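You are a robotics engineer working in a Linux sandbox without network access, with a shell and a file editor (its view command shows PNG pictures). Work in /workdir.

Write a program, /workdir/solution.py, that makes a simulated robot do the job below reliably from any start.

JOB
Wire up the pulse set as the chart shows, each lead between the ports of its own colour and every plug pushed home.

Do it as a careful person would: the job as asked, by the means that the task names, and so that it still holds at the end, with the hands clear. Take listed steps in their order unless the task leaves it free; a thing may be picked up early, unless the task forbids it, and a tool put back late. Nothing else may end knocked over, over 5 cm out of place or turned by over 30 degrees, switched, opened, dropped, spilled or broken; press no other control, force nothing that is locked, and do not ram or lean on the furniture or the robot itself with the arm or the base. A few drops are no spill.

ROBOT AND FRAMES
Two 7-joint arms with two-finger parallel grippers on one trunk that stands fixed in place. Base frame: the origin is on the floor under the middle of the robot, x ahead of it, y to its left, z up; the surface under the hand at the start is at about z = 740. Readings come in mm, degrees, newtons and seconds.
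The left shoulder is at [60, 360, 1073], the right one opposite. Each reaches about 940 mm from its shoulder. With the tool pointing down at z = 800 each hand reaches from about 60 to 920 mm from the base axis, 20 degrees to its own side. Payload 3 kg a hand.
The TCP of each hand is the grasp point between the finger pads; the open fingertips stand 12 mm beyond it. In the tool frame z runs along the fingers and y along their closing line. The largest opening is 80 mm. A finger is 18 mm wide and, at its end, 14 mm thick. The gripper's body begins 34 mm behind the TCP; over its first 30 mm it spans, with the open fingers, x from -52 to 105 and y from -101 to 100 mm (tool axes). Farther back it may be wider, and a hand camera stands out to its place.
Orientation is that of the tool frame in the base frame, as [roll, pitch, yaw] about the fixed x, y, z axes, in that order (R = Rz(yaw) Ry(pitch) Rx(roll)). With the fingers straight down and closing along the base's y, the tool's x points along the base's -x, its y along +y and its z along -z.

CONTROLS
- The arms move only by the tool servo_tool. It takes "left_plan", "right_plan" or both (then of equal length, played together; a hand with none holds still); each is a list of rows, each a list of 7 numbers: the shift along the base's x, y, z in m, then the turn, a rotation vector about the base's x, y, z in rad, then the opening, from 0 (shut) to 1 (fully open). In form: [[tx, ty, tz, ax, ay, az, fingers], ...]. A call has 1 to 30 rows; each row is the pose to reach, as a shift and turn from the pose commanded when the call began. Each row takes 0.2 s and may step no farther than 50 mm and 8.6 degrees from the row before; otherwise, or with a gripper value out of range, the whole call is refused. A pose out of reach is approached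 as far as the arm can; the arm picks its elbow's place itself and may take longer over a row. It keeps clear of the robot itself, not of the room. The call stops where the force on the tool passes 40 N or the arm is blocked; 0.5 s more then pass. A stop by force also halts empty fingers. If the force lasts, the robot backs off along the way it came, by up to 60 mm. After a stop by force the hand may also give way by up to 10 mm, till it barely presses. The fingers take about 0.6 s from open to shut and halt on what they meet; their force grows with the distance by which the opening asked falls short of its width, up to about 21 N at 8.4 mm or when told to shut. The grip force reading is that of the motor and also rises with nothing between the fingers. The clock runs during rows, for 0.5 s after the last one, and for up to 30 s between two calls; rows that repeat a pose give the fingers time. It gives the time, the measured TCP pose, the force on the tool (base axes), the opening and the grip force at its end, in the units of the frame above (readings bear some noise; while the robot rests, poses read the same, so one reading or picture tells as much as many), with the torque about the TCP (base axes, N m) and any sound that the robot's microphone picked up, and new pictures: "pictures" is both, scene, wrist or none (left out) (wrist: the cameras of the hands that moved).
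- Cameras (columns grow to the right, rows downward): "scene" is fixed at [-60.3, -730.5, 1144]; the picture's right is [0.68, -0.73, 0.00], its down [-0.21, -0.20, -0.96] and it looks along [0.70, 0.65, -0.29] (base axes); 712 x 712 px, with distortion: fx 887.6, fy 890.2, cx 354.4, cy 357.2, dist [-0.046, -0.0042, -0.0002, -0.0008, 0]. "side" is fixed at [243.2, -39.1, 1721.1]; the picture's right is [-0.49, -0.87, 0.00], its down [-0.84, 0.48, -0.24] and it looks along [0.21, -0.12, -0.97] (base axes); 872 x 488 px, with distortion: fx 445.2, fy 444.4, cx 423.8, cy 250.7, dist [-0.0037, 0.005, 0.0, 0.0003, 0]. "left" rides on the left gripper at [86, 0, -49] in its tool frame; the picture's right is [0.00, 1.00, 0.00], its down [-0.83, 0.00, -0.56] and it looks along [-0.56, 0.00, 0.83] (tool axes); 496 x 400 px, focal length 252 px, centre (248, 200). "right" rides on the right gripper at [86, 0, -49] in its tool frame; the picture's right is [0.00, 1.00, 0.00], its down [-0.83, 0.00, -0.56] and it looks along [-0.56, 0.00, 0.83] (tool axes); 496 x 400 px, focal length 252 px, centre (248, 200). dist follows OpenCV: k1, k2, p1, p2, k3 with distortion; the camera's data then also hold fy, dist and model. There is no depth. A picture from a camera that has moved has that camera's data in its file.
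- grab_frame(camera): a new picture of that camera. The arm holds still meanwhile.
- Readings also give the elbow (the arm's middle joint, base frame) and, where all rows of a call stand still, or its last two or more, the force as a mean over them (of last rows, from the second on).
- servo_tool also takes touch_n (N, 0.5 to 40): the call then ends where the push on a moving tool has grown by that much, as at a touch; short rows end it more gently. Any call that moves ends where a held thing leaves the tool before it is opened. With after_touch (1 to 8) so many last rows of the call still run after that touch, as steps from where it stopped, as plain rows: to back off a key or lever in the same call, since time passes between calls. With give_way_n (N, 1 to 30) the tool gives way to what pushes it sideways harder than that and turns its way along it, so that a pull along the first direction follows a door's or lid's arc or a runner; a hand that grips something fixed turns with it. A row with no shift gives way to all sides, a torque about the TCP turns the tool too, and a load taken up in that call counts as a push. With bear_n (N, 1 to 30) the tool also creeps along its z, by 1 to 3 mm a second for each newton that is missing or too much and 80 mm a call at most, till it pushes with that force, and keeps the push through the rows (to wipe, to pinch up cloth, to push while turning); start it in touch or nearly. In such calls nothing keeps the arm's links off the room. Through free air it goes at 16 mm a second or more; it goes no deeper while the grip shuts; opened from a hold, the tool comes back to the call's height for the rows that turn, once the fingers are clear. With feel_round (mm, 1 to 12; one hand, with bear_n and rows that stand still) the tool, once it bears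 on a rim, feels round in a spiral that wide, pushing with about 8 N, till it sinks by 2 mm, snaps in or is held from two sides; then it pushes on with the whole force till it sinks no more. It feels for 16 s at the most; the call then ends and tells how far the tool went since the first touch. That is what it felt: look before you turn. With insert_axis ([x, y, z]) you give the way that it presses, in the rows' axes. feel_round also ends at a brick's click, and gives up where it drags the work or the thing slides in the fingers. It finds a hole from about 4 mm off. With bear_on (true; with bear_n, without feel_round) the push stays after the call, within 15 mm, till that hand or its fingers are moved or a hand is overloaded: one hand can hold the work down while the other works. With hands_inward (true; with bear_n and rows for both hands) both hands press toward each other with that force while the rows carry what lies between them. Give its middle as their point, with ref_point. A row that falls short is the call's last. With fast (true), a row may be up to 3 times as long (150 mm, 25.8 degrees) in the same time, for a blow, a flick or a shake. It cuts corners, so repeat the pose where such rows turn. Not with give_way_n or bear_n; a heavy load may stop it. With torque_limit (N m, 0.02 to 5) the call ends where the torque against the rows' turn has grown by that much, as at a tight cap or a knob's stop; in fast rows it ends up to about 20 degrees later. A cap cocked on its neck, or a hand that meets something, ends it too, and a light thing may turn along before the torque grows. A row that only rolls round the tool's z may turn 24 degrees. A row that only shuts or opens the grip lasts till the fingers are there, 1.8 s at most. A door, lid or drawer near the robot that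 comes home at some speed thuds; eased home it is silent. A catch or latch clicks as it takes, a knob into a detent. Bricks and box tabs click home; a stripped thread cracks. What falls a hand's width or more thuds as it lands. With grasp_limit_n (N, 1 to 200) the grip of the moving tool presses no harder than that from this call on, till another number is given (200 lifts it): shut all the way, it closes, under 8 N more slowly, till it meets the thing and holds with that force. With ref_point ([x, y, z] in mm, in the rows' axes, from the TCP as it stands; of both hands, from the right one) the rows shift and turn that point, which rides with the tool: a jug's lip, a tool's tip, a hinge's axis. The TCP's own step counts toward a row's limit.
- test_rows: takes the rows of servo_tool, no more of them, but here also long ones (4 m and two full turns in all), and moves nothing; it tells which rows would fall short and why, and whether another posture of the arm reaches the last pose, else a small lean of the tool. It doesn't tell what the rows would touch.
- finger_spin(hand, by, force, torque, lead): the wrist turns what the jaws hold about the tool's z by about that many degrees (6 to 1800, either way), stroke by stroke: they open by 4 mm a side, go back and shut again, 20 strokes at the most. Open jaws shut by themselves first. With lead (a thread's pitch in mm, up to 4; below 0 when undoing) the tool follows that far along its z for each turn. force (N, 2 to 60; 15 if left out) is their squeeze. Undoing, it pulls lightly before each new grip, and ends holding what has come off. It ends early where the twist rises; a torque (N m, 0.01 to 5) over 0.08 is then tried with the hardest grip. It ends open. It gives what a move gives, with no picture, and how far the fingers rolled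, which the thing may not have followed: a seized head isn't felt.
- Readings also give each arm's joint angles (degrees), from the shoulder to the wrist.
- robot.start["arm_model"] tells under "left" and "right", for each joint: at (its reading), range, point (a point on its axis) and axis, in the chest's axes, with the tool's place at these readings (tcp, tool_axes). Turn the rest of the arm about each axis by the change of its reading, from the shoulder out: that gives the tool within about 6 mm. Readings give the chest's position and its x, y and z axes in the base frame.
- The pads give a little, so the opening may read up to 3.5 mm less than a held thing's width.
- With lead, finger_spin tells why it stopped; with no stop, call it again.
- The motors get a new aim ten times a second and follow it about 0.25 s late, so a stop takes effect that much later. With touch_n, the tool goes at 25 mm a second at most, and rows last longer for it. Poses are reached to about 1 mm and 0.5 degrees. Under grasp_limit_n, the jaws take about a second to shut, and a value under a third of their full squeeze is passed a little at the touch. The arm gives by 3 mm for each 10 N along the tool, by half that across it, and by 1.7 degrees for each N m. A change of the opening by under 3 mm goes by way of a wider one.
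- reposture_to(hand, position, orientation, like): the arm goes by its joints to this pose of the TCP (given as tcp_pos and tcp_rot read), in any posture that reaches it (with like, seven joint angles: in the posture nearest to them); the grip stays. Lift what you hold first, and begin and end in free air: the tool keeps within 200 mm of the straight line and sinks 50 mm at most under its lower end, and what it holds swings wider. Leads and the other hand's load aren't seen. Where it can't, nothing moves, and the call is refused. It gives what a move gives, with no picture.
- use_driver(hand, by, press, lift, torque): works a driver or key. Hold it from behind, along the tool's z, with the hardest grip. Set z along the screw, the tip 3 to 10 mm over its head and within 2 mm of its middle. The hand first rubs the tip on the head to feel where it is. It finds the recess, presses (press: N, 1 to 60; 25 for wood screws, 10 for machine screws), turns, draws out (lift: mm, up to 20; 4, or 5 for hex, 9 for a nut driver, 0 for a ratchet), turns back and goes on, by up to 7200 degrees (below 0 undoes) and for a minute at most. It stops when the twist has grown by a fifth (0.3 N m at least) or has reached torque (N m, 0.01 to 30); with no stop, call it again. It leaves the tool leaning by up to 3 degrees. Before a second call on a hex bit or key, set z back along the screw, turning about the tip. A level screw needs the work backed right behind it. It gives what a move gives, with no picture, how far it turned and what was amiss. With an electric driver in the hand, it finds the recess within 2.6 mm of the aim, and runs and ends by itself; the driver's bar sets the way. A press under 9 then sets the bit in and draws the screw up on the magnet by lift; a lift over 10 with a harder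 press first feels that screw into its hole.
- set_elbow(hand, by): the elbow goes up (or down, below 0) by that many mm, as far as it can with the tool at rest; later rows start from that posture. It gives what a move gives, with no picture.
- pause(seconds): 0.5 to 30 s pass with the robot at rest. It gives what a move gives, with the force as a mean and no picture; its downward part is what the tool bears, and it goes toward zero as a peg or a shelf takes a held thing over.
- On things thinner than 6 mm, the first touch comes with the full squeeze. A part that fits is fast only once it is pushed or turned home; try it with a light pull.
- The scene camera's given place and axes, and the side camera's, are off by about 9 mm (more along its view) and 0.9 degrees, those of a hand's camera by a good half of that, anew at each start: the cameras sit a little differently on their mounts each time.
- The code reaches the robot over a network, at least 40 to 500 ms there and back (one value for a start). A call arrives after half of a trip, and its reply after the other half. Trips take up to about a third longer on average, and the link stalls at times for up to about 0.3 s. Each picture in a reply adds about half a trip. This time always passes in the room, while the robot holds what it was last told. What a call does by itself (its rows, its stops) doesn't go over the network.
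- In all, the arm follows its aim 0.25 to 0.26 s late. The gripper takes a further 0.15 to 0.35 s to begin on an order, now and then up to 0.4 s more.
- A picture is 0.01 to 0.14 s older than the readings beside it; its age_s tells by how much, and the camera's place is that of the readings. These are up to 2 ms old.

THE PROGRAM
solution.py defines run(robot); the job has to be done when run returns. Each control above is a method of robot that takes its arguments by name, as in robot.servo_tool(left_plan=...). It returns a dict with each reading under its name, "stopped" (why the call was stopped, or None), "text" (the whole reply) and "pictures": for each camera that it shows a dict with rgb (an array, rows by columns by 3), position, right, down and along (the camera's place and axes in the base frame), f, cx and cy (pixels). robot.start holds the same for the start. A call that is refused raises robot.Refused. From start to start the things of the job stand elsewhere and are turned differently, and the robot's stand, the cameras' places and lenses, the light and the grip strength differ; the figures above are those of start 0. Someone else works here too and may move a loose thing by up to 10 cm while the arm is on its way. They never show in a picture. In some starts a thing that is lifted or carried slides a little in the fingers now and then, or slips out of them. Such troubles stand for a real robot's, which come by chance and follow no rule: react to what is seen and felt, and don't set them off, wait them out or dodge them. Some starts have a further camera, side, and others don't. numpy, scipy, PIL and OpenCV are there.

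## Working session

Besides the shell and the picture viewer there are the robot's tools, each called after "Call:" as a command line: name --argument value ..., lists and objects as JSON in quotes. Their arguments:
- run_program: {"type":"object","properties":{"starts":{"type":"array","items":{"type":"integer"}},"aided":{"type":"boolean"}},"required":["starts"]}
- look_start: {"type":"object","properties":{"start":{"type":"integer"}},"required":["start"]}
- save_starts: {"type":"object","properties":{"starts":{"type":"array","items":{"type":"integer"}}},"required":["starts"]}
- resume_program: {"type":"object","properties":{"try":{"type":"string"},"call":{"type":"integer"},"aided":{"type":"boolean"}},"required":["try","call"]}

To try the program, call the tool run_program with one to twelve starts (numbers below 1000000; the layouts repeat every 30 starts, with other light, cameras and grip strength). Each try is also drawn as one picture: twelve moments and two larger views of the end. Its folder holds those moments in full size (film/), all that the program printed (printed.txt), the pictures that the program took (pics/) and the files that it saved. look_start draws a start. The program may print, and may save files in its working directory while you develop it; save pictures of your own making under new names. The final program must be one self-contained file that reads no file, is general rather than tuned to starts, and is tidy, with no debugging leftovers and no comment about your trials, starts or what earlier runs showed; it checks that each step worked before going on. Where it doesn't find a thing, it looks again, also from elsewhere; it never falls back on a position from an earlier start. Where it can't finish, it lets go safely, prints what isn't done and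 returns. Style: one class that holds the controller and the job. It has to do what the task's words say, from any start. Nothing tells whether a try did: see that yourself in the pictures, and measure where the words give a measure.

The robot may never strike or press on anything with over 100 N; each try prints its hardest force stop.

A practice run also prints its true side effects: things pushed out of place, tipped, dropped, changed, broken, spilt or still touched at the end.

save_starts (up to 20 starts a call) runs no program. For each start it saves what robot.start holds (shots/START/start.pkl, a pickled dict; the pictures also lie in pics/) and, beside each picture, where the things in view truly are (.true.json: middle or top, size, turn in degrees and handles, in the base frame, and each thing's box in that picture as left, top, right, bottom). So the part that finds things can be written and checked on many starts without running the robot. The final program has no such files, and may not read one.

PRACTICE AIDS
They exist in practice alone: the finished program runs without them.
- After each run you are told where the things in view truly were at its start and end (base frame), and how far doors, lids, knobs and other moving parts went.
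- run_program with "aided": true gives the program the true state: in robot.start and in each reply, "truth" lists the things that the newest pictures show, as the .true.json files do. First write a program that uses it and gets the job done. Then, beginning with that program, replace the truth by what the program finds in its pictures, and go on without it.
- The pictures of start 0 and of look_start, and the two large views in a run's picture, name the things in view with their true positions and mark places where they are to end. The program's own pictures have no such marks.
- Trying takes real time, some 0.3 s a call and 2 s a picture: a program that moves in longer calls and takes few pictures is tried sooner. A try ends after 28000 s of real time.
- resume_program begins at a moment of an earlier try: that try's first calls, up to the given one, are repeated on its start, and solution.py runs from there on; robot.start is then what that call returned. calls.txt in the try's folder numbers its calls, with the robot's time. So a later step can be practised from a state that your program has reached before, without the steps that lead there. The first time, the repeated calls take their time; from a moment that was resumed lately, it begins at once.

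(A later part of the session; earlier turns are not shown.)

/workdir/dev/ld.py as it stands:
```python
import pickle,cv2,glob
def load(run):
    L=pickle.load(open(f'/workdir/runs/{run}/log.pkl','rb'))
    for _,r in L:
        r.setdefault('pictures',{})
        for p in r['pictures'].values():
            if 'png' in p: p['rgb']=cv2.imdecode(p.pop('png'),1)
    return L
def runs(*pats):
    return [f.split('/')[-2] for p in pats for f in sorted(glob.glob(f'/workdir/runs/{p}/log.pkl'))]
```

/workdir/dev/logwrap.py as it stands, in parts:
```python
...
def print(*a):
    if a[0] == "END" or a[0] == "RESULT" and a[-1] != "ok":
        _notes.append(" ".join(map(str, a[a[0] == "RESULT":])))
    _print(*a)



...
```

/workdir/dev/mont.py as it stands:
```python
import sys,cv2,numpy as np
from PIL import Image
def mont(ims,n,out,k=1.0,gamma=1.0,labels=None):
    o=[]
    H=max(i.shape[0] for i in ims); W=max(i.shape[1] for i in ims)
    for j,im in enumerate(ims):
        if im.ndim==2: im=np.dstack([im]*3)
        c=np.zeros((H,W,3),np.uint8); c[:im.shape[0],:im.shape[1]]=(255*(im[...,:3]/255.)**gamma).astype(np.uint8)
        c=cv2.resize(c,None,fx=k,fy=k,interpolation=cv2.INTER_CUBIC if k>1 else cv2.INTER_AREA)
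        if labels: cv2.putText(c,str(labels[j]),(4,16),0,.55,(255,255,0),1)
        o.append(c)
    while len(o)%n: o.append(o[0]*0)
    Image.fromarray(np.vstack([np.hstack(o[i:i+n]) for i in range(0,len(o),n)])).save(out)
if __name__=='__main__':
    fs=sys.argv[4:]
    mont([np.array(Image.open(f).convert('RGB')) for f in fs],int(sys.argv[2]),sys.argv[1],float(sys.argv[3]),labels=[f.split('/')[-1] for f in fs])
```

```bash
cd /workdir; grep -E '^(MOUNT|CONNECT|PLUG|HELD|SLIP|RING|GAP|ENTER|PUSH|RESULT|END)' runs/017_start0/printed.txt | cut -c1-150
```

```text
MOUNT right [ 7.15  0.63 -4.28 -0.22 -0.05 -0.13] 0.18 15
MOUNT left [-3.52  0.03 -3.23  0.49 -0.08 -0.18] 0.14 13
CONNECT ('black', 'box') left [556.  38. 746.] -13 [618.  50. 766.] -2
PLUG [556.5  37.2 746.5] -12.7 0.75 0.75 0.70 dz -0.5 pitch -0.7
HELD [ 4.28 -0.   10.4 ] [ 5.03 -0.13 10.4 ] 0.54
SLIP [-1.8  0.1  1.7] pitch -1.4 score 0.54 0.56
SLIP [ 2.9  0.2 -2.5] pitch 2.6 score 0.64 0.68
RING [0.  0.5 0. ] (array([-0.06,  0.48,  0.  ]), -1.9, 1.0)
SLIP [ 1.3  0.1 -0.2] pitch 2.5 score 0.64 0.68
RING [0.8 0.5 0. ] (array([0.07, 0.09, 0.  ]), -1.8, 0.83)
GAP [-11.17  -0.03  -0.23]
GAP [-7.04 -1.02 -0.73]
GAP [-3.59 -0.27 -0.59]
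GAP [-3.11  0.52  0.43]
GAP [-1.67 -0.74 -0.27]
GAP [-3.44  0.68 -0.03]
ENTER [3.61 0.08 0.24] pushed 2.0
SLIP [ 1.6  0.1 -0.6] pitch 3.3 score 0.57 0.58
RESULT ('black', 'box') the pin missed the hole
CONNECT ('blue', 'box') left [509. 149. 746.] -10 [650. 152. 766.] 10
PLUG [510.  149.5 746.5] -10.1 0.77 0.77 0.75 dz -0.4 pitch -0.3
HELD [ 4.08  0.   10.71] [ 4.11  0.02 10.71] 0.78
SLIP [-0.2 -0.1  0.1] pitch -0.7 score 0.78 0.78
SLIP [ 1.   0.1 -0.5] pitch 1.6 score 0.64 0.65
RING [0. 0. 0.] (array([-0.41,  0.08,  0.  ]), 10.5, 1.0)
SLIP [ 1.1  0.1 -0.6] pitch 2.0 score 0.62 0.63
RING [0. 0. 0.] (array([-0.09, -0.12,  0.  ]), 10.4, 1.0)
GAP [-10.11   0.55   0.28]
GAP [-6.78 -0.1   0.31]
GAP [-4.77 -0.09  0.51]
GAP [-3.64 -0.38  0.31]
ENTER [ 7.39 -0.57 -0.24] pushed 0.5
SLIP [ 0.6  0.1 -0.2] pitch 1.5 score 0.65 0.68
PUSH 6.5 [14.08 -0.89 -0.41] SNAP
RESULT ('blue', 'box') ok
CONNECT ('green', 'box') right [ 493. -291.  746.] 15 [ 581. -266.  766.] -10
PLUG [ 492.9 -291.   746.5] 15.2 0.63 0.64 0.65 dz 0.3 pitch -1.2
HELD [ 5.73  0.   10.61] [ 5.31  0.17 10.61] 0.62
SLIP [ 2.7 -0.1 -1.9] pitch 2.8 score 0.62 0.63
SLIP [ 4.3 -0.2 -3.7] pitch 4.7 score 0.57 0.67
RING [ 0.7 -0.6  0. ] (array([ 0.76, -0.43,  0.  ]), -9.8, 1.0)
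SLIP [ 5.5 -0.2 -4.5] pitch 5.5 score 0.58 0.68
RING [-0.1 -0.5  0. ] (array([-0.56,  0.02,  0.  ]), -10.0, 0.85)
GAP [-11.84  -0.44   0.82]
GAP [-7.12  0.83 -0.21]
GAP [-4.91  0.2   0.89]
GAP [-3.08  0.09 -0.53]
GAP [-2.16 -0.56  0.27]
GAP [-3.15 -0.1  -0.95]
ENTER [10.05 -0.01  0.21] pushed 7.0
SLIP [ 1.5 -0.1 -0.9] pitch 5.8 score 0.62 0.69
PUSH 6.5 [16.04  0.68 -1.05] 
PUSH 8.5 [19.91  0.74 -1.61] 
PUSH 10.5 [23.86  0.9  -1.97] 
RESULT ('green', 'box') the plug did not click
CONNECT ('black', 'controller') right [536. -52. 746.] -15 [618. -51. 766.] 7
PLUG [534.6 -52.8 746.5] -14.4 0.71 0.72 0.71 dz 0.6 pitch -1.2
HELD [ 4.12 -0.   10.68] [ 4.41 -0.26 10.68] 0.57
SLIP [ 0.6 -0.   0. ] pitch 1.7 score 0.57 0.59
SLIP [ 3.1  0.2 -2.7] pitch 6.9 score 0.59 0.67
RING [0.7 0.1 0. ] (array([ 0.98, -0.02,  0.  ]), 6.5, 1.0)
SLIP [ 3.5  0.2 -2.9] pitch 6.0 score 0.59 0.67
RING [ 0.8 -0.4  0. ] (array([ 0.17, -0.08,  0.  ]), 6.4, 0.79)
GAP [-12.19   0.1    0.88]
GAP [-6.61  0.   -0.81]
GAP [-3.7  -0.44  1.08]
GAP [-2.65  0.26 -0.31]
ENTER [ 4.18  1.79 -0.15] pushed 4.8
SLIP [ 5.3  0.1 -4.5] pitch 7.3 score 0.51 0.64
RESULT ('black', 'controller') the pin missed the hole
CONNECT ('orange', 'box') right [ 558. -394.  746.] 7 [ 635. -400.  766.] -4
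PLUG [ 558.3 -393.4  746.5] 8.3 0.49 0.53 0.51 dz 2.4 pitch 2.4
HELD [ 4.6   0.   10.36] [ 5.95 -0.06 10.42] 0.61
SLIP [-0.9 -0.1  0.6] pitch -2.0 score 0.61 0.63
RESULT ('orange', 'box') the plug has to be gripped anew
CONNECT ('green', 'controller') right [ 473. -192.  746.] -8 [ 634. -189.  766.] 6
PLUG [ 473.1 -192.4  746.5] -7.7 0.68 0.68 0.70 dz -0.7 pitch -0.6
HELD [ 3.63 -0.   11.28] [ 3.61 -0.39 11.28] 0.66
SLIP [ 6.5 -0.  -5.1] pitch 9.5 score 0.66 0.70
SLIP [ 6.5  0.2 -4.7] pitch 5.6 score 0.59 0.64
RING [0.7 0.6 0. ] (array([0.7, 0.4, 0. ]), 7.4, 1.0)
SLIP [ 4.7  0.3 -3.3] pitch 3.9 score 0.60 0.65
RING [ 0.1 -0.5  0. ] (array([-0.39, -0.17,  0.  ]), 7.0, 0.81)
GAP [-11.35  -0.42  -0.07]
GAP [-7.21  1.23 -0.73]
GAP [-4.04 -0.77  0.71]
GAP [-2.77  0.32 -0.17]
ENTER [ 7.12 -0.41 -0.28] pushed 0.8
SLIP [ 5.1  0.2 -3.4] pitch 9.6 score 0.53 0.63
PUSH 6.5 [13.38 -0.5  -0.23] SNAP
RESULT ('green', 'controller') ok
CONNECT ('orange', 'controller') right [ 529. -146.  746.] 7 [ 628. -143.  766.] 6
PLUG [ 529.2 -146.6  746.5] 7.3 0.65 0.68 0.70 dz 1.7 pitch 4.4
HELD [ 4.35 -0.    9.99] [ 3.42 -0.45  9.99] 0.6
SLIP [-1.9  0.2  0.8] pitch 1.5 score 0.60 0.61
SLIP [-2.5  0.3  1.1] pitch 1.9 score 0.58 0.65
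RING [1.4 0.7 0. ] (array([1.15, 0.46, 0.  ]), 7.9, 1.0)
SLIP [-2.7  0.5  1. ] pitch 2.8 score 0.58 0.64
RING [0.7 0.1 0. ] (array([-0.68, -0.27,  0.  ]), 7.9, 0.83)
GAP [-10.81  -1.01  -0.09]
GAP [-7.78  1.66 -0.43]
GAP [-4.22 -0.81  1.11]
GAP [-2.85  0.31 -1.49]
GAP [-2.21 -0.03 -0.11]
ENTER [ 7.13 -0.38  0.36] pushed 2.5
SLIP [-4.7  0.4  2.9] pitch 1.3 score 0.45 0.56
PUSH 6.5 [13.92 -0.55 -0.64] SNAP
RESULT ('orange', 'controller') ok
CONNECT ('blue', 'controller') right [463. -94. 746.] -10 [622. -98. 766.] 8
PLUG [463.2 -94.8 746.5] -10.0 0.64 0.66 0.66 dz 1.3 pitch 0.6
HELD [4.71 0.   9.88] [ 5.05 -0.03  9.88] 0.68
SLIP [-2.   0.   1.7] pitch -0.6 score 0.68 0.69
SLIP [0.  0.2 0.3] pitch 0.1 score 0.63 0.64
RING [0.7 0.1 0. ] (array([0.82, 0.04, 0.  ]), 8.0, 1.0)
SLIP [-1.1  0.2  1.5] pitch -2.3 score 0.61 0.63
RING [0.7 0.1 0. ] (array([-0.31,  0.04,  0.  ]), 7.8, 0.9)
GAP [-10.06  -0.94   0.02]
GAP [-7.02 -0.14  0.32]
GAP [-4.55  0.27 -0.68]
GAP [-3.19 -0.17  0.22]
ENTER [ 7.03  0.14 -0.12] pushed -0.2
SLIP [ 0.8 -0.1 -0.4] pitch 4.6 score 0.56 0.60
PUSH 6.5 [12.93  0.38 -0.32] SNAP
RESULT ('blue', 'controller') ok
CONNECT ('green', 'box') right [ 525. -281.  746.] -23 [ 596. -269.  766.] -10
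PLUG [ 524.2 -280.4  746.5] -22.8 0.71 0.71 0.75 dz -0.2 pitch -1.2
HELD [ 3.74 -0.   11.01] [ 2.37 -0.17 11.01] 0.6
SLIP [ 1.4  0.  -1.1] pitch 2.5 score 0.60 0.62
SLIP [ 3.8 -0.  -3.3] pitch 3.9 score 0.52 0.62
RING [ 0.7 -0.6  0. ] (array([ 0.59, -0.25,  0.  ]), -10.1, 1.0)
SLIP [ 2.7  0.1 -1.6] pitch 7.0 score 0.52 0.60
RING [ 0.7 -0.1  0. ] (array([-0.1 , -0.18,  0.  ]), -10.1, 0.94)
GAP [-11.31   1.21   1.34]
GAP [-6.07  0.41 -0.02]
GAP [-4.99 -0.66  0.25]
GAP [-4.17  0.4   0.55]
GAP [-2.37  0.21 -0.33]
ENTER [ 8.47 -0.29 -0.41] pushed 1.8
SLIP [ 0.2 -0.1  0.5] pitch 4.3 score 0.66 0.72
PUSH 6.5 [15.62  0.52 -0.92] 
PUSH 8.5 [19.08  0.53 -1.22] 
PUSH 10.5 [22.26  0.79 -1.47] SNAP
RESULT ('green', 'box') ok
CONNECT ('black', 'controller') right [ 617. -149.  746.] 12 [617. -53. 766.] 8
RESULT ('black', 'controller') the plug is not where it was seen
CONNECT ('orange', 'box') right [ 509. -392.  746.] 1 [ 635. -400.  766.] -4
PLUG [ 508.9 -391.6  746.5] 3.2 0.62 0.63 0.64 dz 1.8 pitch 2.6
HELD [ 5.51 -0.   10.41] [ 4.78  0.04 10.41] 0.65
SLIP [-3.1  0.1  2. ] pitch 3.0 score 0.65 0.68
SLIP [-1.3 -0.1  0.1] pitch 0.6 score 0.49 0.56
RING [ 0.7 -0.6  0. ] (array([ 0.45, -0.52,  0.  ]), -4.2, 1.0)
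SLIP [-1.8 -0.1  1.4] pitch 3.5 score 0.55 0.59
RING [ 0.7 -0.1  0. ] (array([-0.13,  0.22,  0.  ]), -4.3, 0.85)
GAP [-11.95  -0.13  -0.35]
GAP [-7.49 -0.7   0.25]
GAP [-4.   -0.9   0.42]
GAP [-2.86  0.56  0.15]
GAP [-2.77  0.55 -0.75]
GAP [-2.02 -0.19  0.15]
ENTER [ 7.09 -0.53 -0.92] pushed -0.5
SLIP [-2.9  0.1  2.1] pitch 2.6 score 0.45 0.51
PUSH 6.5 [13.91 -0.33 -0.78] SNAP
RESULT ('orange', 'box') ok
CONNECT ('black', 'box') left [542.  52. 746.] 21 [618.  49. 766.] -2
PLUG [542.4  51.5 746.5] 19.4 0.71 0.72 0.63 dz -0.9 pitch 0.3
HELD [4.4 0.  9.9] [4.77 0.08 9.9 ] 0.54
SLIP [ 0.3  0.  -0.2] pitch 0.5 score 0.54 0.54
SLIP [ 1.  -0.1 -1. ] pitch 0.5 score 0.63 0.66
RING [-0.7  0.   0. ] (array([-1.1 , -0.15,  0.  ]), -1.8, 1.0)
SLIP [ 1.8 -0.1 -1.9] pitch 1.3 score 0.59 0.66
RING [0. 0. 0.] (array([ 0.2, -0.2,  0. ]), -1.8, 0.88)
GAP [-11.25  -0.49  -0.93]
GAP [-6.39  1.85 -0.18]
GAP [-4.64 -0.68  0.97]
GAP [-3.01 -0.07 -0.24]
ENTER [ 4.28 -0.24 -0.48] pushed 0.2
SLIP [ 1.1 -0.1 -0.3] pitch 2.4 score 0.56 0.58
PUSH 6.5 [ 9.8  -0.37 -0.44] SNAP
RESULT ('black', 'box') ok
CONNECT ('black', 'controller') right [556. -59. 746.] -17 [619. -52. 766.] 8
PLUG [554.7 -59.  746.5] -17.1 0.71 0.71 0.71 dz 0.3 pitch -0.3
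HELD [ 3.92  0.   10.71] [ 4.05 -0.01 10.71] 0.53
SLIP [ 0.8 -0.1 -0.6] pitch 2.1 score 0.53 0.55
SLIP [ 8.4 -0.  -6.5] pitch 12.9 score 0.55 0.64
RING [ 0.8 -0.4  0. ] (array([ 0.4 , -0.29,  0.  ]), 6.4, 1.0)
SLIP [ 9.5 -0.1 -7.3] pitch 14.3 score 0.55 0.65
RING [0.7 0.6 0. ] (array([ 0.19, -0.07,  0.  ]), 6.5, 0.88)
GAP [-11.67   2.18   1.03]
GAP [-6.52 -1.22  0.13]
GAP [-5.17 -0.12 -0.28]
GAP [-1.65  0.51 -0.18]
GAP [-2.05 -0.02 -0.07]
ENTER [ 1.76  0.22 -0.01] pushed 0.0
SLIP [ 5.  -0.1 -4. ] pitch 3.3 score 0.47 0.56
RESULT ('black', 'controller') the pin missed the hole
CONNECT ('black', 'controller') right [545. -61. 746.] -16 [618. -52. 766.] 6
PLUG [544.6 -61.6 746.5] -17.0 0.71 0.72 0.74 dz 0.2 pitch -0.9
HELD [ 4.54 -0.   10.88] [ 4.21 -0.11 10.88] 0.54
SLIP [ 4.3 -0.1 -2.8] pitch 4.9 score 0.54 0.59
SLIP [ 4.6  0.  -3.3] pitch 4.4 score 0.61 0.64
RING [ 0.8 -0.4  0. ] (array([ 0.38, -0.45,  0.  ]), 6.5, 1.0)
SLIP [ 6.1 -0.  -4.7] pitch 10.4 score 0.60 0.65
RING [ 0.8 -0.4  0. ] (array([-0.24, -0.24,  0.  ]), 6.5, 0.77)
GAP [-10.57   0.47  -0.78]
GAP [-7.07 -0.63  1.32]
GAP [-4.77  0.11 -0.88]
GAP [-2.4   0.32  0.21]
ENTER [ 3.54  0.46 -0.14] pushed 0.5
SLIP [ 7.7 -0.1 -5.6] pitch 6.0 score 0.47 0.57
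PUSH 6.5 [9.84 1.16 0.02] SNAP
RESULT ('black', 'controller') ok
END 8 6
```

```bash
cd /workdir; grep -E '^(MOUNT|CONNECT|PLUG|HELD|SLIP|RING|ENTER|PUSH|RESULT|END)' runs/017_start7/printed.txt | cut -c1-150; ls runs/017_start7; cat dev/t_port.py | head -60
```

```text
MOUNT right [-6.03 -5.32  4.54  0.28  0.22  0.18] 0.14 13
MOUNT left [ 5.46 -3.4   1.1  -0.73  0.4  -0.26] 0.16 17
CONNECT ('black', 'box') left [582. 132. 746.] -10 [666.  90. 766.] -3
PLUG [581.9 131.3 746.5] -11.2 0.71 0.74 0.73 dz -2.0 pitch 1.5
HELD [ 3.92  0.   11.  ] [ 4.4   0.17 11.  ] 0.58
SLIP [ 0.1 -0.  -0.1] pitch 0.2 score 0.58 0.58
SLIP [0.5 0.1 0.3] pitch 0.2 score 0.60 0.64
RING [0.  0.5 0. ] (array([-0.35,  0.09,  0.  ]), -2.3, 0.88)
SLIP [ 0.4  0.3 -0.2] pitch -0.7 score 0.64 0.66
RING [ 0.7 -0.   0. ] (array([ 0.01, -0.22,  0.  ]), -2.4, 0.81)
ENTER [ 3.93  0.33 -0.21] pushed -0.2
SLIP [ 1.4  0.1 -0.7] pitch 3.2 score 0.47 0.47
PUSH 6.5 [9.56 0.2  0.13] SNAP
RESULT ('black', 'box') ok
CONNECT ('black', 'controller') left [565.  37. 746.] -11 [657.   3. 766.] 4
PLUG [564.7  37.5 746.5] -9.7 0.69 0.69 0.66 dz -0.1 pitch -0.1
HELD [4.77 0.   9.61] [5.47 0.15 9.61] 0.58
SLIP [-0.2 -0.   0.1] pitch 0.0 score 0.58 0.58
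SLIP [ 2.   0.2 -1.1] pitch 2.3 score 0.70 0.71
RING [-0.   0.5  0. ] (array([-0.26,  0.14,  0.  ]), 3.1, 0.94)
SLIP [ 0.4 -0.  -0.2] pitch 1.0 score 0.68 0.69
RING [1.5 0.1 0. ] (array([0.03, 0.02, 0.  ]), 3.2, 0.79)
ENTER [4.13 1.24 0.06] pushed 2.2
SLIP [ 1.4  0.1 -0.3] pitch 2.4 score 0.53 0.52
RESULT ('black', 'controller') the pin missed the hole
CONNECT ('blue', 'box') left [493. 195. 746.] 10 [662. 200. 766.] 7
PLUG [493.8 196.1 746.5] 10.4 0.75 0.76 0.76 dz -1.0 pitch 0.5
HELD [ 5.08  0.   11.59] [ 4.57  0.2  11.59] 0.65
SLIP [ 0.5  0.2 -1.6] pitch 3.2 score 0.65 0.69
SLIP [ 1.5  0.1 -2.2] pitch 1.5 score 0.52 0.64
RING [0. 0. 0.] (array([-0.04, -0.18,  0.  ]), 6.6, 0.96)
SLIP [ 2.5  0.3 -1.7] pitch 9.9 score 0.58 0.67
RING [0. 0. 0.] (array([ 0.03, -0.14,  0.  ]), 6.4, 0.83)
ENTER [ 9.39 -0.54 -0.38] pushed 2.0
SLIP [ 1.1  0.2 -0.8] pitch 2.7 score 0.56 0.59
PUSH 6.5 [15.86 -0.66 -0.79] SNAP
RESULT ('blue', 'box') ok
CONNECT ('green', 'box') right [ 613. -253.  746.] 9 [ 686. -228.  766.] 7
PLUG [ 613.9 -253.1  746.5] 8.7 0.69 0.70 0.72 dz -0.1 pitch -0.8
HELD [ 3.83  0.   10.41] [ 4.03 -0.21 10.41] 0.72
SLIP [ 1.1  0.1 -0.8] pitch 1.8 score 0.72 0.73
SLIP [ 4.3  0.3 -3. ] pitch 3.9 score 0.60 0.65
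RING [0. 0. 0.] (array([ 0.19, -0.22,  0.  ]), 6.8, 0.96)
SLIP [ 2.2  0.1 -1.1] pitch 4.1 score 0.61 0.67
RING [0.7 0.6 0. ] (array([ 0.16, -0.03,  0.  ]), 6.7, 0.88)
ENTER [ 7.93  0.29 -0.16] pushed 3.3
SLIP [ 2.9  0.2 -1.6] pitch 4.2 score 0.65 0.73
PUSH 6.5 [15.07  0.46 -0.49] SNAP
RESULT ('green', 'box') ok
CONNECT ('orange', 'box') right [ 598. -339.  746.] -4 [ 652. -336.  766.] -5
PLUG [ 598.7 -338.   746.5] -1.4 0.58 0.62 0.62 dz 1.8 pitch 0.7
HELD [ 4.27 -0.    9.62] [ 4.8  -0.33  9.62] 0.6
SLIP [-1.7 -0.1  0.9] pitch 2.3 score 0.60 0.63
SLIP [0.3 0.1 0.1] pitch 0.8 score 0.65 0.66
RING [ 1.5 -0.1  0. ] (array([ 0.49, -0.08,  0.  ]), -4.6, 0.94)
SLIP [-0.3  0.1  0.9] pitch 2.5 score 0.59 0.67
RING [0. 0. 0.] (array([-0.77, -0.22,  0.  ]), -4.6, 0.94)
ENTER [ 9.25 -0.53 -0.61] pushed 3.3
SLIP [-1.1  0.1  1. ] pitch 4.2 score 0.52 0.58
PUSH 6.5 [15.71 -0.42 -0.68] SNAP
RESULT ('orange', 'box') ok
CONNECT ('green', 'controller') right [ 603. -161.  746.] 14 [ 662. -134.  766.] 2
PLUG [ 602.6 -161.2  746.5] 14.0 0.70 0.71 0.72 dz -0.5 pitch -0.5
HELD [ 4.09  0.   10.39] [ 4.49 -0.39 10.39] 0.75
SLIP [ 1.5  0.1 -0.9] pitch 2.3 score 0.75 0.76
SLIP [ 1.5  0.2 -0.9] pitch 1.5 score 0.72 0.73
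RING [0.7 0.  0. ] (array([ 0.28, -0.19,  0.  ]), 1.9, 0.92)
SLIP [ 1.7  0.2 -1. ] pitch 1.7 score 0.72 0.72
RING [0. 0. 0.] (array([ 0.14, -0.01,  0.  ]), 1.9, 0.81)
ENTER [ 7.06 -0.27 -0.11] pushed 0.8
SLIP [ 0.6  0.1 -0.6] pitch -0.8 score 0.65 0.66
PUSH 6.5 [12.82 -0.28 -0.48] SNAP
RESULT ('green', 'controller') ok
CONNECT ('orange', 'controller') right [610. -89. 746.] -3 [660. -87. 766.] 1
PLUG [610.  -90.1 746.5] -2.8 0.63 0.65 0.66 dz 1.0 pitch 1.7
HELD [ 5.32  0.   10.9 ] [ 3.91 -0.14 10.9 ] 0.64
SLIP [-3.4 -0.3  2.9] pitch -0.2 score 0.64 0.72
SLIP [-2.  -0.   1.5] pitch 0.5 score 0.65 0.70
RING [0. 0. 0.] (array([-0.13, -0.29,  0.  ]), 1.7, 1.0)
SLIP [-1.9 -0.1  1.4] pitch 0.5 score 0.68 0.72
RING [1.5 0.5 0. ] (array([0.3 , 0.19, 0.  ]), 2.0, 0.85)
ENTER [ 7.72  0.02 -1.28] pushed 0.5
SLIP [-1.5 -0.1  1.5] pitch 2.0 score 0.59 0.61
PUSH 6.5 [14.15  0.13 -1.63] SNAP
RESULT ('orange', 'controller') ok
CONNECT ('blue', 'controller') right [538. -49. 746.] 9 [660. -41. 766.] 2
PLUG [537.8 -49.1 746.5] 10.5 0.73 0.73 0.73 dz -0.2 pitch 0.9
HELD [ 4.17 -0.   10.89] [ 4.28 -0.02 10.89] 0.72
SLIP [-1.  -0.   0.9] pitch 0.1 score 0.72 0.73
SLIP [ 0.  -0.2 -0.3] pitch 3.7 score 0.66 0.75
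RING [ 0.  -0.5  0. ] (array([ 0.13, -0.42,  0.  ]), 2.1, 1.0)
SLIP [-0.5 -0.2  0.1] pitch 3.2 score 0.68 0.76
RING [0.7 0.5 0. ] (array([0.52, 0.06, 0.  ]), 2.2, 0.81)
ENTER [ 7.13  0.59 -1.81] pushed 0.5
SLIP [-0.1 -0.2 -0.5] pitch 2.8 score 0.58 0.65
PUSH 6.5 [12.25  0.5  -1.86] 
PUSH 8.5 [15.95  1.15 -1.91] SNAP
RESULT ('blue', 'controller') ok
CONNECT ('black', 'controller') left [581.  -4. 746.] -15 [658.   5. 766.] 2
PLUG [580.6  -4.2 746.5] -15.5 0.72 0.72 0.73 dz -0.4 pitch -0.7
HELD [ 4.37  0.   11.02] [ 3.71  0.35 11.02] 0.6
SLIP [ 0.5  0.1 -0.6] pitch 3.1 score 0.60 0.57
SLIP [ 2.5  0.1 -2.1] pitch 4.4 score 0.67 0.69
RING [0.7 0.  0. ] (array([0.71, 0.13, 0.  ]), 1.2, 1.0)
SLIP [-1.  -0.2  0.6] pitch -1.6 score 0.63 0.67
RING [1.5 0.  0. ] (array([ 0.11, -0.23,  0.  ]), 1.3, 0.71)
ENTER [ 4.96  0.98 -0.73] pushed 2.0
SLIP [ 0.7 -0.  -1.6] pitch 1.8 score 0.54 0.65
PUSH 6.5 [11.32  0.89 -1.02] SNAP
RESULT ('black', 'controller') ok
END 8 1
calls.txt
film
film.png
log.pkl
pics
printed.txt
solution.py
from t_plug import *
BOX={'black':'battery pack','blue':'blue palm pad','orange':'orange palm pad','green':'tone speaker'}
def true_port(truth,name):
    n='pulse controller' if name[1]=='controller' else BOX[name[0]]
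    for t in truth or []:
        if t['name']==n:
            yaw=t['yaw']+90; f=np.array(t['centre'])-heading(yaw)*t['size'][1]/2
            if name[1]=='controller': f+=heading(yaw+90)*(69-46*COLOURS.index(name[0]))
            return at_height(f,PORT_Z),yaw
if __name__=='__main__':
    ims=[];lab=[];G=[]
    for run in runs(*sys.argv[1:]):
        L=load(run); M=mounts(run); K={}
        for k,(tag,r) in enumerate(L):
            for t in r.get('truth') or []: K[t['name']]=t
            for h in HANDS:
                if h not in r['pictures'] or not 800<r[h+'_tcp_pos'][2]<950: continue
                v=make_view(r,h,M[h])
                for n,g in find_ports(v).items():
                    t=true_port(K.values(),n)
                    full=any(np.linalg.norm(q.pos-g.pos)<22 for c in COLOURS for q in true_plugs(r,c))
                    if t is None or np.linalg.norm(t[0]-g.pos)>12 or full:
                        c=np.round(project(v,g.pos)).astype(int); im=np.pad(draw(v,[]),((30,30),(30,30),(0,0)))[c[1]:c[1]+60,c[0]:c[0]+60].copy()
                        ims.append(im); lab.append('%s %s %.2f %d'%(n[0][:3],n[1][0],g.share,g.distance))
                    else: G.append((g.share,g.swell,g.distance,wrap(g.yaw-t[1])))
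    G=np.array(G); print(len(G),len(ims),np.percentile(G,[2,10,50,90,98],axis=0).round(2)); mont(ims[:30],10,'m.png',3,1,lab)
```

```bash
cd /workdir; for r in 017_start0 017_start7; do grep -B3 -E '^ENTER' runs/$r/printed.txt | cut -c1-190; done; python3 - <<'E'
import sys; sys.path.insert(0,'/workdir/dev')
from ld import *
L=load('017_start0')
for k,(tag,r) in enumerate(L):
    if 'enter' in tag:
        print(k,tag); print(r['text'][:1500]); print(r['truth'][:3]); break
E
```

```text
   #38 connect>line_up>move 129.1 l [594.9, 50.6, 776.3] [179.7, 0.2, 178.1] F [-0.2, -0.2, 0.3] o 12.2 
GAP [-3.44  0.68 -0.03]
   #39 enter>look>move 131.9 l [602.0, 49.9, 776.7] [-179.6, -0.2, 178.1] F [-3.52, 0.03, -2.02] o 12.2 {'pictures': 'wrist'}
ENTER [3.61 0.08 0.24] pushed 2.0
--
   #63 connect>line_up>move 183.7 l [625.4, 147.1, 777.1] [-180.0, -0.2, -169.7] F [-1.4, -0.1, 0.7] o 12.0 
GAP [-3.64 -0.38  0.31]
   #64 enter>look>move 187.3 l [636.3, 148.9, 776.6] [-180.0, -0.3, -169.7] F [-3.75, 1.62, 1.57] o 12.0 {'pictures': 'wrist'}
ENTER [ 7.39 -0.57 -0.24] pushed 0.5
--
   #88 connect>line_up>move 241.4 r [555.0, -261.8, 775.7] [-179.8, -0.1, 169.7] F [0.0, -0.6, -0.3] o 12.3 
GAP [-3.15 -0.1  -0.95]
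   #89 enter>look>move 245.1 r [568.0, -264.2, 776.9] [-180.0, -0.2, 170.1] F [-0.62, 0.15, -2.13] o 12.3 {'pictures': 'wrist'}
ENTER [10.05 -0.01  0.21] pushed 7.0
--
   #116 connect>line_up>move 309.9 r [595.6, -53.6, 776.3] [-179.8, 0.2, -173.5] F [-0.4, -0.5, -0.3] o 12.4 
GAP [-2.65  0.26 -0.31]
   #117 enter>look>move 312.6 r [602.3, -51.4, 776.6] [-179.9, -0.2, -173.3] F [-2.39, 1.97, -3.59] o 12.4 {'pictures': 'wrist'}
ENTER [ 4.18  1.79 -0.15] pushed 4.8
--
   #167 connect>line_up>move 422.9 r [605.5, -192.3, 777.2] [-179.7, -0.2, -173.2] F [0.3, -0.2, 0.0] o 12.2 
GAP [-2.77  0.32 -0.17]
   #168 enter>look>move 426.3 r [615.4, -192.1, 777.0] [180.0, 0.0, -172.7] F [-3.8, -0.16, 1.15] o 12.2 {'pictures': 'wrist'}
ENTER [ 7.12 -0.41 -0.28] pushed 0.8
--
   #190 connect>line_up>move 473.2 r [601.3, -148.0, 775.8] [179.5, 0.2, -171.7] F [0.5, 0.5, -0.6] o 12.2 
GAP [-2.21 -0.03 -0.11]
   #191 enter>look>move 476.6 r [610.6, -146.7, 776.4] [180.0, -0.1, -172.3] F [-1.84, 0.13, -3.9] o 12.2 {'pictures': 'wrist'}
ENTER [ 7.13 -0.38  0.36] pushed 2.5
--
   #212 connect>line_up>move 522.8 r [596.7, -102.5, 776.1] [-180.0, 0.0, -172.2] F [0.3, -1.5, 0.6] o 12.3 
GAP [-3.19 -0.17  0.22]
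   #213 enter>look>move 526.4 r [606.8, -100.8, 775.8] [-180.0, -0.1, -172.2] F [-6.74, -2.26, 4.0] o 12.3 {'pictures': 'wrist'}
ENTER [ 7.03  0.14 -0.12] pushed -0.2
--
   #234 connect>line_up>move 565.2 r [568.2, -263.2, 776.5] [179.9, 0.4, 169.8] F [-0.1, -0.7, 0.6] o 12.4 
GAP [-2.37  0.21 -0.33]
   #235 enter>look>move 568.6 r [578.9, -265.6, 776.7] [180.0, -0.2, 169.8] F [-0.74, -0.79, -1.88] o 12.4 {'pictures': 'wrist'}
ENTER [ 8.47 -0.29 -0.41] pushed 1.8
--
   #264 connect>line_up>move 637.0 r [609.6, -397.3, 776.6] [179.9, -0.1, 175.6] F [-0.2, -0.8, 0.4] o 12.2 
GAP [-2.02 -0.19  0.15]
   #265 enter>look>move 640.3 r [618.6, -398.3, 775.4] [-179.8, 0.2, 175.7] F [-4.35, 0.72, 1.3] o 12.2 {'pictures': 'wrist'}
ENTER [ 7.09 -0.53 -0.92] pushed -0.5
--
   #287 connect>line_up>move 692.3 l [594.7, 49.0, 775.7] [-179.9, -0.1, 178.1] F [-0.7, -0.3, -0.5] o 12.3 
GAP [-3.01 -0.07 -0.24]
   #288 enter>look>move 694.9 l [602.0, 48.6, 775.5] [-179.9, -0.2, 178.1] F [-4.91, 1.12, 1.35] o 12.3 {'pictures': 'wrist'}
ENTER [ 4.28 -0.24 -0.48] pushed 0.2
--
   #311 connect>line_up>move 750.0 r [596.0, -55.0, 776.6] [-179.8, 0.1, -173.7] F [0.4, -0.3, -0.4] o 12.2 
GAP [-2.05 -0.02 -0.07]
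   #312 enter>look>move 752.6 r [599.8, -54.5, 776.7] [-179.7, 0.0, -173.2] F [-3.27, -1.78, 1.29] o 12.2 {'pictures': 'wrist'}
ENTER [ 1.76  0.22 -0.01] pushed 0.0
--
   #336 connect>line_up>move 803.9 r [595.8, -54.9, 777.2] [179.7, -0.3, -173.5] F [0.3, -0.5, -0.4] o 12.2 
GAP [-2.4   0.32  0.21]
   #337 enter>look>move 806.5 r [601.6, -54.0, 776.7] [180.0, 0.1, -173.6] F [-6.02, -2.67, 3.76] o 12.2 {'pictures': 'wrist'}
ENTER [ 3.54  0.46 -0.14] pushed 0.5
   #40 connect>line_up>move 147.5 l [640.8, 89.5, 776.8] [180.0, 0.2, 177.8] F [0.3, -0.3, 0.1] o 12.4 
GAP [-3.25 -0.48 -0.13]
   #41 enter>look>move 150.4 l [648.1, 90.1, 776.9] [-179.7, -0.3, 177.7] F [-3.76, -0.33, 1.01] o 12.4 {'pictures': 'wrist'}
ENTER [ 3.93  0.33 -0.21] pushed -0.2
--
   #64 connect>line_up>move 202.1 l [633.9, 2.9, 776.8] [179.7, 0.1, -176.7] F [1.3, 0.6, -0.9] o 12.4 
GAP [-2.76  1.14  1.23]
   #65 enter>look>move 204.8 l [640.8, 3.5, 775.7] [-180.0, -0.1, -176.9] F [-4.31, 3.13, -0.13] o 12.4 {'pictures': 'wrist'}
ENTER [4.13 1.24 0.06] pushed 2.2
--
   #90 connect>line_up>move 260.4 l [635.2, 196.3, 777.4] [-179.7, -0.1, -173.8] F [0.9, 0.6, -0.9] o 12.2 
GAP [-2.43  0.33 -0.23]
   #91 enter>look>move 263.9 l [647.1, 196.5, 777.3] [179.8, -0.2, -173.4] F [-1.85, -0.29, -2.16] o 12.2 {'pictures': 'wrist'}
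ENTER [ 9.39 -0.54 -0.38] pushed 2.0
--
   #113 connect>line_up>move 316.4 r [658.0, -232.4, 776.5] [-180.0, 0.0, -172.8] F [-0.6, -0.2, 0.6] o 12.1 
GAP [-3.51  0.15  0.09]
   #114 enter>look>move 320.1 r [669.3, -230.7, 776.2] [-179.7, 0.1, -173.2] F [-2.65, -0.44, -1.18] o 12.1 {'pictures': 'wrist'}
ENTER [ 7.93  0.29 -0.16] pushed 3.3
--
   #137 connect>line_up>move 370.9 r [625.4, -333.1, 775.9] [-179.8, -0.4, 175.8] F [0.5, -0.4, -0.5] o 12.2 
GAP [-2.61  0.79  0.11]
   #138 enter>look>move 374.4 r [637.1, -335.2, 775.1] [179.9, -0.2, 175.3] F [-2.7, 0.23, -2.05] o 12.2 {'pictures': 'wrist'}
ENTER [ 9.25 -0.53 -0.61] pushed 3.3
--
   #160 connect>line_up>move 424.3 r [635.9, -134.0, 776.3] [-179.6, -0.1, -178.1] F [-0.7, 0.3, -0.6] o 12.0 
GAP [-2.35  0.23 -0.13]
   #161 enter>look>move 427.8 r [645.4, -134.2, 776.5] [-179.9, -0.5, -178.2] F [-3.74, -1.4, -0.96] o 12.0 {'pictures': 'wrist'}
ENTER [ 7.06 -0.27 -0.11] pushed 0.8
--
   #183 connect>line_up>move 469.2 r [633.8, -89.2, 776.9] [179.9, 0.1, -178.3] F [-0.3, -0.1, -0.4] o 12.2 
GAP [-2.4  -0.5   0.04]
   #184 enter>look>move 472.6 r [644.0, -88.4, 775.8] [180.0, -0.4, -178.1] F [-3.47, -1.7, -1.75] o 12.2 {'pictures': 'wrist'}
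ENTER [ 7.72  0.02 -1.28] pushed 0.5
--
   #205 connect>line_up>move 513.5 r [633.2, -43.0, 776.9] [180.0, 0.1, -178.1] F [-0.3, 0.3, -0.1] o 12.1 
GAP [-1.99 -0.14  0.05]
   #206 enter>look>move 517.0 r [642.4, -42.0, 775.3] [180.0, -0.5, -177.9] F [-3.77, 1.49, -2.62] o 12.1 {'pictures': 'wrist'}
ENTER [ 7.13  0.59 -1.81] pushed 0.5
--
   #229 connect>line_up>move 570.6 l [637.7, 4.4, 776.7] [179.7, -0.1, -179.2] F [-0.9, -0.4, -0.2] o 12.4 
GAP [-3.12 -0.16 -0.35]
   #230 enter>look>move 573.5 l [645.8, 5.5, 776.4] [179.7, -0.3, -178.6] F [-2.66, 1.41, -1.67] o 12.4 {'pictures': 'wrist'}
ENTER [ 4.96  0.98 -0.73] pushed 2.0
39 run>run>run>connect>enter>look>move
time_s: 131.9
left_tcp_pos: [602.0, 49.9, 776.7]
left_tcp_rot: [-179.6, -0.2, 178.1]
left_wrist_force: [-4.4, -0.4, -1.5]
left_mean force: [-3.52, 0.03, -2.02]
left_moment: [0.0, 0.07, -0.02]
left_opening: 12.2
left_gripper_force: 21.1
left_joint angles: [28.4, 39.1, 1.3, 109.0, -0.8, 31.9, 28.1]
left_elbow: [291.7, 233.1, 1267.1]
right_tcp_pos: [419.4, -481.0, 958.6]
right_tcp_rot: [179.6, 0.0, 179.9]
right_wrist_force: [1.1, -0.5, 0.2]
right_mean force: [-0.19, 0.14, -0.04]
right_moment: [0.01, 0.02, -0.02]
right_opening: 79.9
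right_gripper_force: 0.1
right_joint angles: [-16.5, -19.0, -2.4, 157.4, -0.5, 41.6, -18.2]
right_elbow: [35.1, -356.5, 1399.4]
left joints allow a turn about the tool's z of: [270.0, -120.0]
chest position: [0.1, -0.1, 1072.9]
chest axes: [[1.0, 0.0, 0.0], [0.0, 1.0, 0.0], [0.0, 0.0, 1.0]]
[{'name': 'black lead', 'centre': [479.0, 23.0, 749.0], 'corners': [[427.0, 5.0, 742.0], [511.0, -47.0, 746.0], [573.0, 51.0, 767.0], [468.0, 64.0, 748.0]], 'top_z': 767.0}, {'name': 'black plug', 'centre': [534.0, -53.0, 746.0], 'size': [13.0, 13.0, 52.0], 'yaw': -104.0, 'tilt': 90, 'foot_top_z': [740.0, 753.0]}, {'name': 'black plug', 'centre': [596.0, 50.0, 766.0], 'size': [13.0, 13.0, 52.0], 'yaw': -92.0, 'tilt': 90, 'foot_top_z': [760.0, 773.0]}]
```

```bash
cd /workdir; cat dev/t_plug.py; cat dev/e0.py; cat start0/pics/000_right.json | head -30; ls shots | head -40
```

```text
import sys,time,pickle
exec(open('v1.py').read()+open('v2.py').read())
from ld import *
from mont import mont
import re
def mounts(run):
    M={h:np.zeros(6) for h in HANDS}
    for l in open(f'../runs/{run}/printed.txt'):
        m=re.match(r'MOUNT (\w+) \[(.*?)\]',l)
        if m: M[m[1]]=np.array(m[2].split(),float)
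    return M
def true_plugs(r,colour):
    return [SimpleNamespace(pos=np.array(t["centre"])-heading(t["yaw"]+90)*(PIN[colour]/2-6),yaw=wrap(t["yaw"]+90),tilt=t['tilt']) for t in r.get('truth') or [] if t['name']==colour+' plug']
def draw(v,plugs,k=1):
    im=cv2.resize((255*np.clip(v.rgb/200,0,1)**.6).astype(np.uint8),None,fx=k,fy=k,interpolation=cv2.INTER_CUBIC)
    for p in plugs:
        for q in project(v,outline(v,p)[0]): cv2.circle(im,tuple(int(x) for x in np.round((q+.5)*k-.5)),1,(255,0,0),-1)
    return im
def crop(v,p,k=3,s=45):
    c=np.round(project(v,p.pos-5*p.rot[:,0])).astype(int); im=np.pad(draw(v,[p],k),((s*k,s*k),(s*k,s*k),(0,0)))
    c=np.clip(c,0,[495,399])
    return im[c[1]*k:(c[1]+2*s)*k,c[0]*k:(c[0]+2*s)*k].copy()
if __name__=='__main__':
    R=[];bad=[];lab=[]
    for run in runs(*sys.argv[1:]):
        L=load(run); M=mounts(run)
        for k,(tag,r) in enumerate(L):
            for h in HANDS:
                if h not in r['pictures'] or r[h+'_opening']<23 or r[h+'_tcp_pos'][2]<800 or r[h+'_tcp_pos'][2]>950: continue
                v=make_view(r,h,M[h]); t=time.time()
                for c in COLOURS:
                    P=find_plugs(v,c); T=true_plugs(r,c)
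                    for p in P:
                        q=min(T,key=lambda q:np.linalg.norm(project(v,q.pos)-project(v,p.pos)))
                        near=np.linalg.norm(project(v,q.pos)-project(v,p.pos))<15
                        kind='up' if near and q.pos[2]>755 else 'ok' if near and abs(wrap(p.yaw-q.yaw))<20 else 'false'
                        if not in_picture(v,project(v,p.pos+np.outer([-45,20],p.rot[:,0]))).all(): continue
                        R.append((c,kind,p.score,p.cable,p.distance,*((p.pos-q.pos)@turn(q.yaw))[:2],wrap(p.yaw-q.yaw)))
                        if kind=='false' and p.score+p.cable/4>.62 or kind=='ok' and p.score+p.cable/4<.68 and p.distance<300 and in_picture(v,project(v,outline(v,p)[0])).all(): bad.append(crop(v,p,2)); lab.append('%s %s %.2f %.2f'%(kind[0],c[:3],p.score,p.cable))
                    for q in T:
                        q.rot=turn(q.yaw)
                        if q.pos[2]<755 and np.linalg.norm(q.pos-v.eye)<300 and in_picture(v,project(v,outline(v,q)[0])).all() and project(v,q.pos)[1]<265 and not any(np.linalg.norm(p.pos-q.pos)<10 for p in P):
                            R.append((c,'miss',0,0,0,0,0,0)); bad.append(crop(v,q,2)); lab.append('miss %s %s %d'%(c[:3],run[-2:],k))
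        print(run,time.time()-t)
    for c in COLOURS:
        for kind in ('ok','up','false','miss'):
            A=np.array([x[2:] for x in R if x[:2]==(c,kind) and x[4]<320])
            if len(A): print(c,kind,len(A),'score',np.percentile(A[:,0],[5,50,95]).round(2),'cable',np.percentile(A[:,1],[5,50,95]).round(2),*(('err',np.median(A[:,3:],0).round(1),np.percentile(abs(A[:,3:]),90,0).round(1)) if kind=='ok' else ()))
    print(len(bad)); n=len(bad)//40+1; mont(bad[::n],10,"m.png",1,1,lab[::n])
import numpy as np
from scipy.spatial.transform import Rotation as Rot
class E:
    def __init__(s,robot,box,colour,tip=(29,9.5)):
        s.r=robot; s.now=robot.start; s.box=box; s.colour=colour
        s.h='left' if s.now['left_opening']<20 else 'right'
        y=np.radians(s.now[s.h+'_tcp_rot'][2]+180)
        s.A=Rot.from_euler('z',y).as_matrix(); s.p0=s.pos(); s.grip=0; s.tip=tip; s.out=[]
    def pos(s): return np.array(s.now[s.h+'_tcp_pos'])
    def F(s): return np.array(s.now.get(s.h+'_mean force',s.now[s.h+'_wrist_force']))@s.A
    def go(s,rows,tag='',pic=False,**kw):
        R=[]
        for r in rows:
            r=list(r)+[0]*(6-len(r))
            R.append([*map(float,s.A@r[:3]/1000),*map(float,s.A@np.radians(r[3:6])),float(r[6]/80 if len(r)>6 else s.grip/80)])
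        if len(r)>6: s.grip=r[6]
        if 'ref_point' in kw: kw['ref_point']=[float(v) for v in s.A@kw['ref_point']]
        s.now=s.r.servo_tool(**{s.h+'_plan':R},pictures='wrist' if pic else 'none',**kw)
        ex=[l[:200] for l in s.now['text'].split('\n') if not l.startswith(('time_s','left_','right_','chest','truth','left joints','right joints'))]
        st=''
        if pic:
            T=s.now['truth']; b=[t for t in T if t['name']==s.box]
            p=min([t for t in T if t['name']==s.colour+' plug'],key=lambda t:np.linalg.norm(np.array(t['centre'])-s.pos()))
            if b:
                b=b[0]; u=Rot.from_euler('z',b['yaw']+90,degrees=True).as_matrix()[:,0]
                st='short %.1f box %s %s tilt %s plug tilt %s'%(-((np.array(p['centre'])-b['centre'])@u+b['size'][1]/2+(16 if s.colour=='black' else 14)),b['centre'],b['yaw']+90,b['tilt'],p['tilt'])
        print(tag,((s.pos()-s.p0)@s.A).round(1),'F',s.F().round(1),'M',(np.array(s.now[s.h+'_moment'])@s.A).round(2),'o',s.now[s.h+'_opening'],st,ex or '')
        return 'snap' in s.now['text']
np.set_printoptions(suppress=True)
{"position": [479.2, -375.7, 1090.3], "right": [-0.0018, 1.0, 0.0011], "down": [0.827, 0.0009, 0.5621], "along": [0.5621, 0.0019, -0.827], "f": 251.8, "cx": 248.0, "cy": 200.0, "age_s": 0.036}0
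1
10
11
12
13
14
15
16
17
18
19
2
20
21
22
23
24
25
26
27
28
29
3
4
5
6
7
8
9
```

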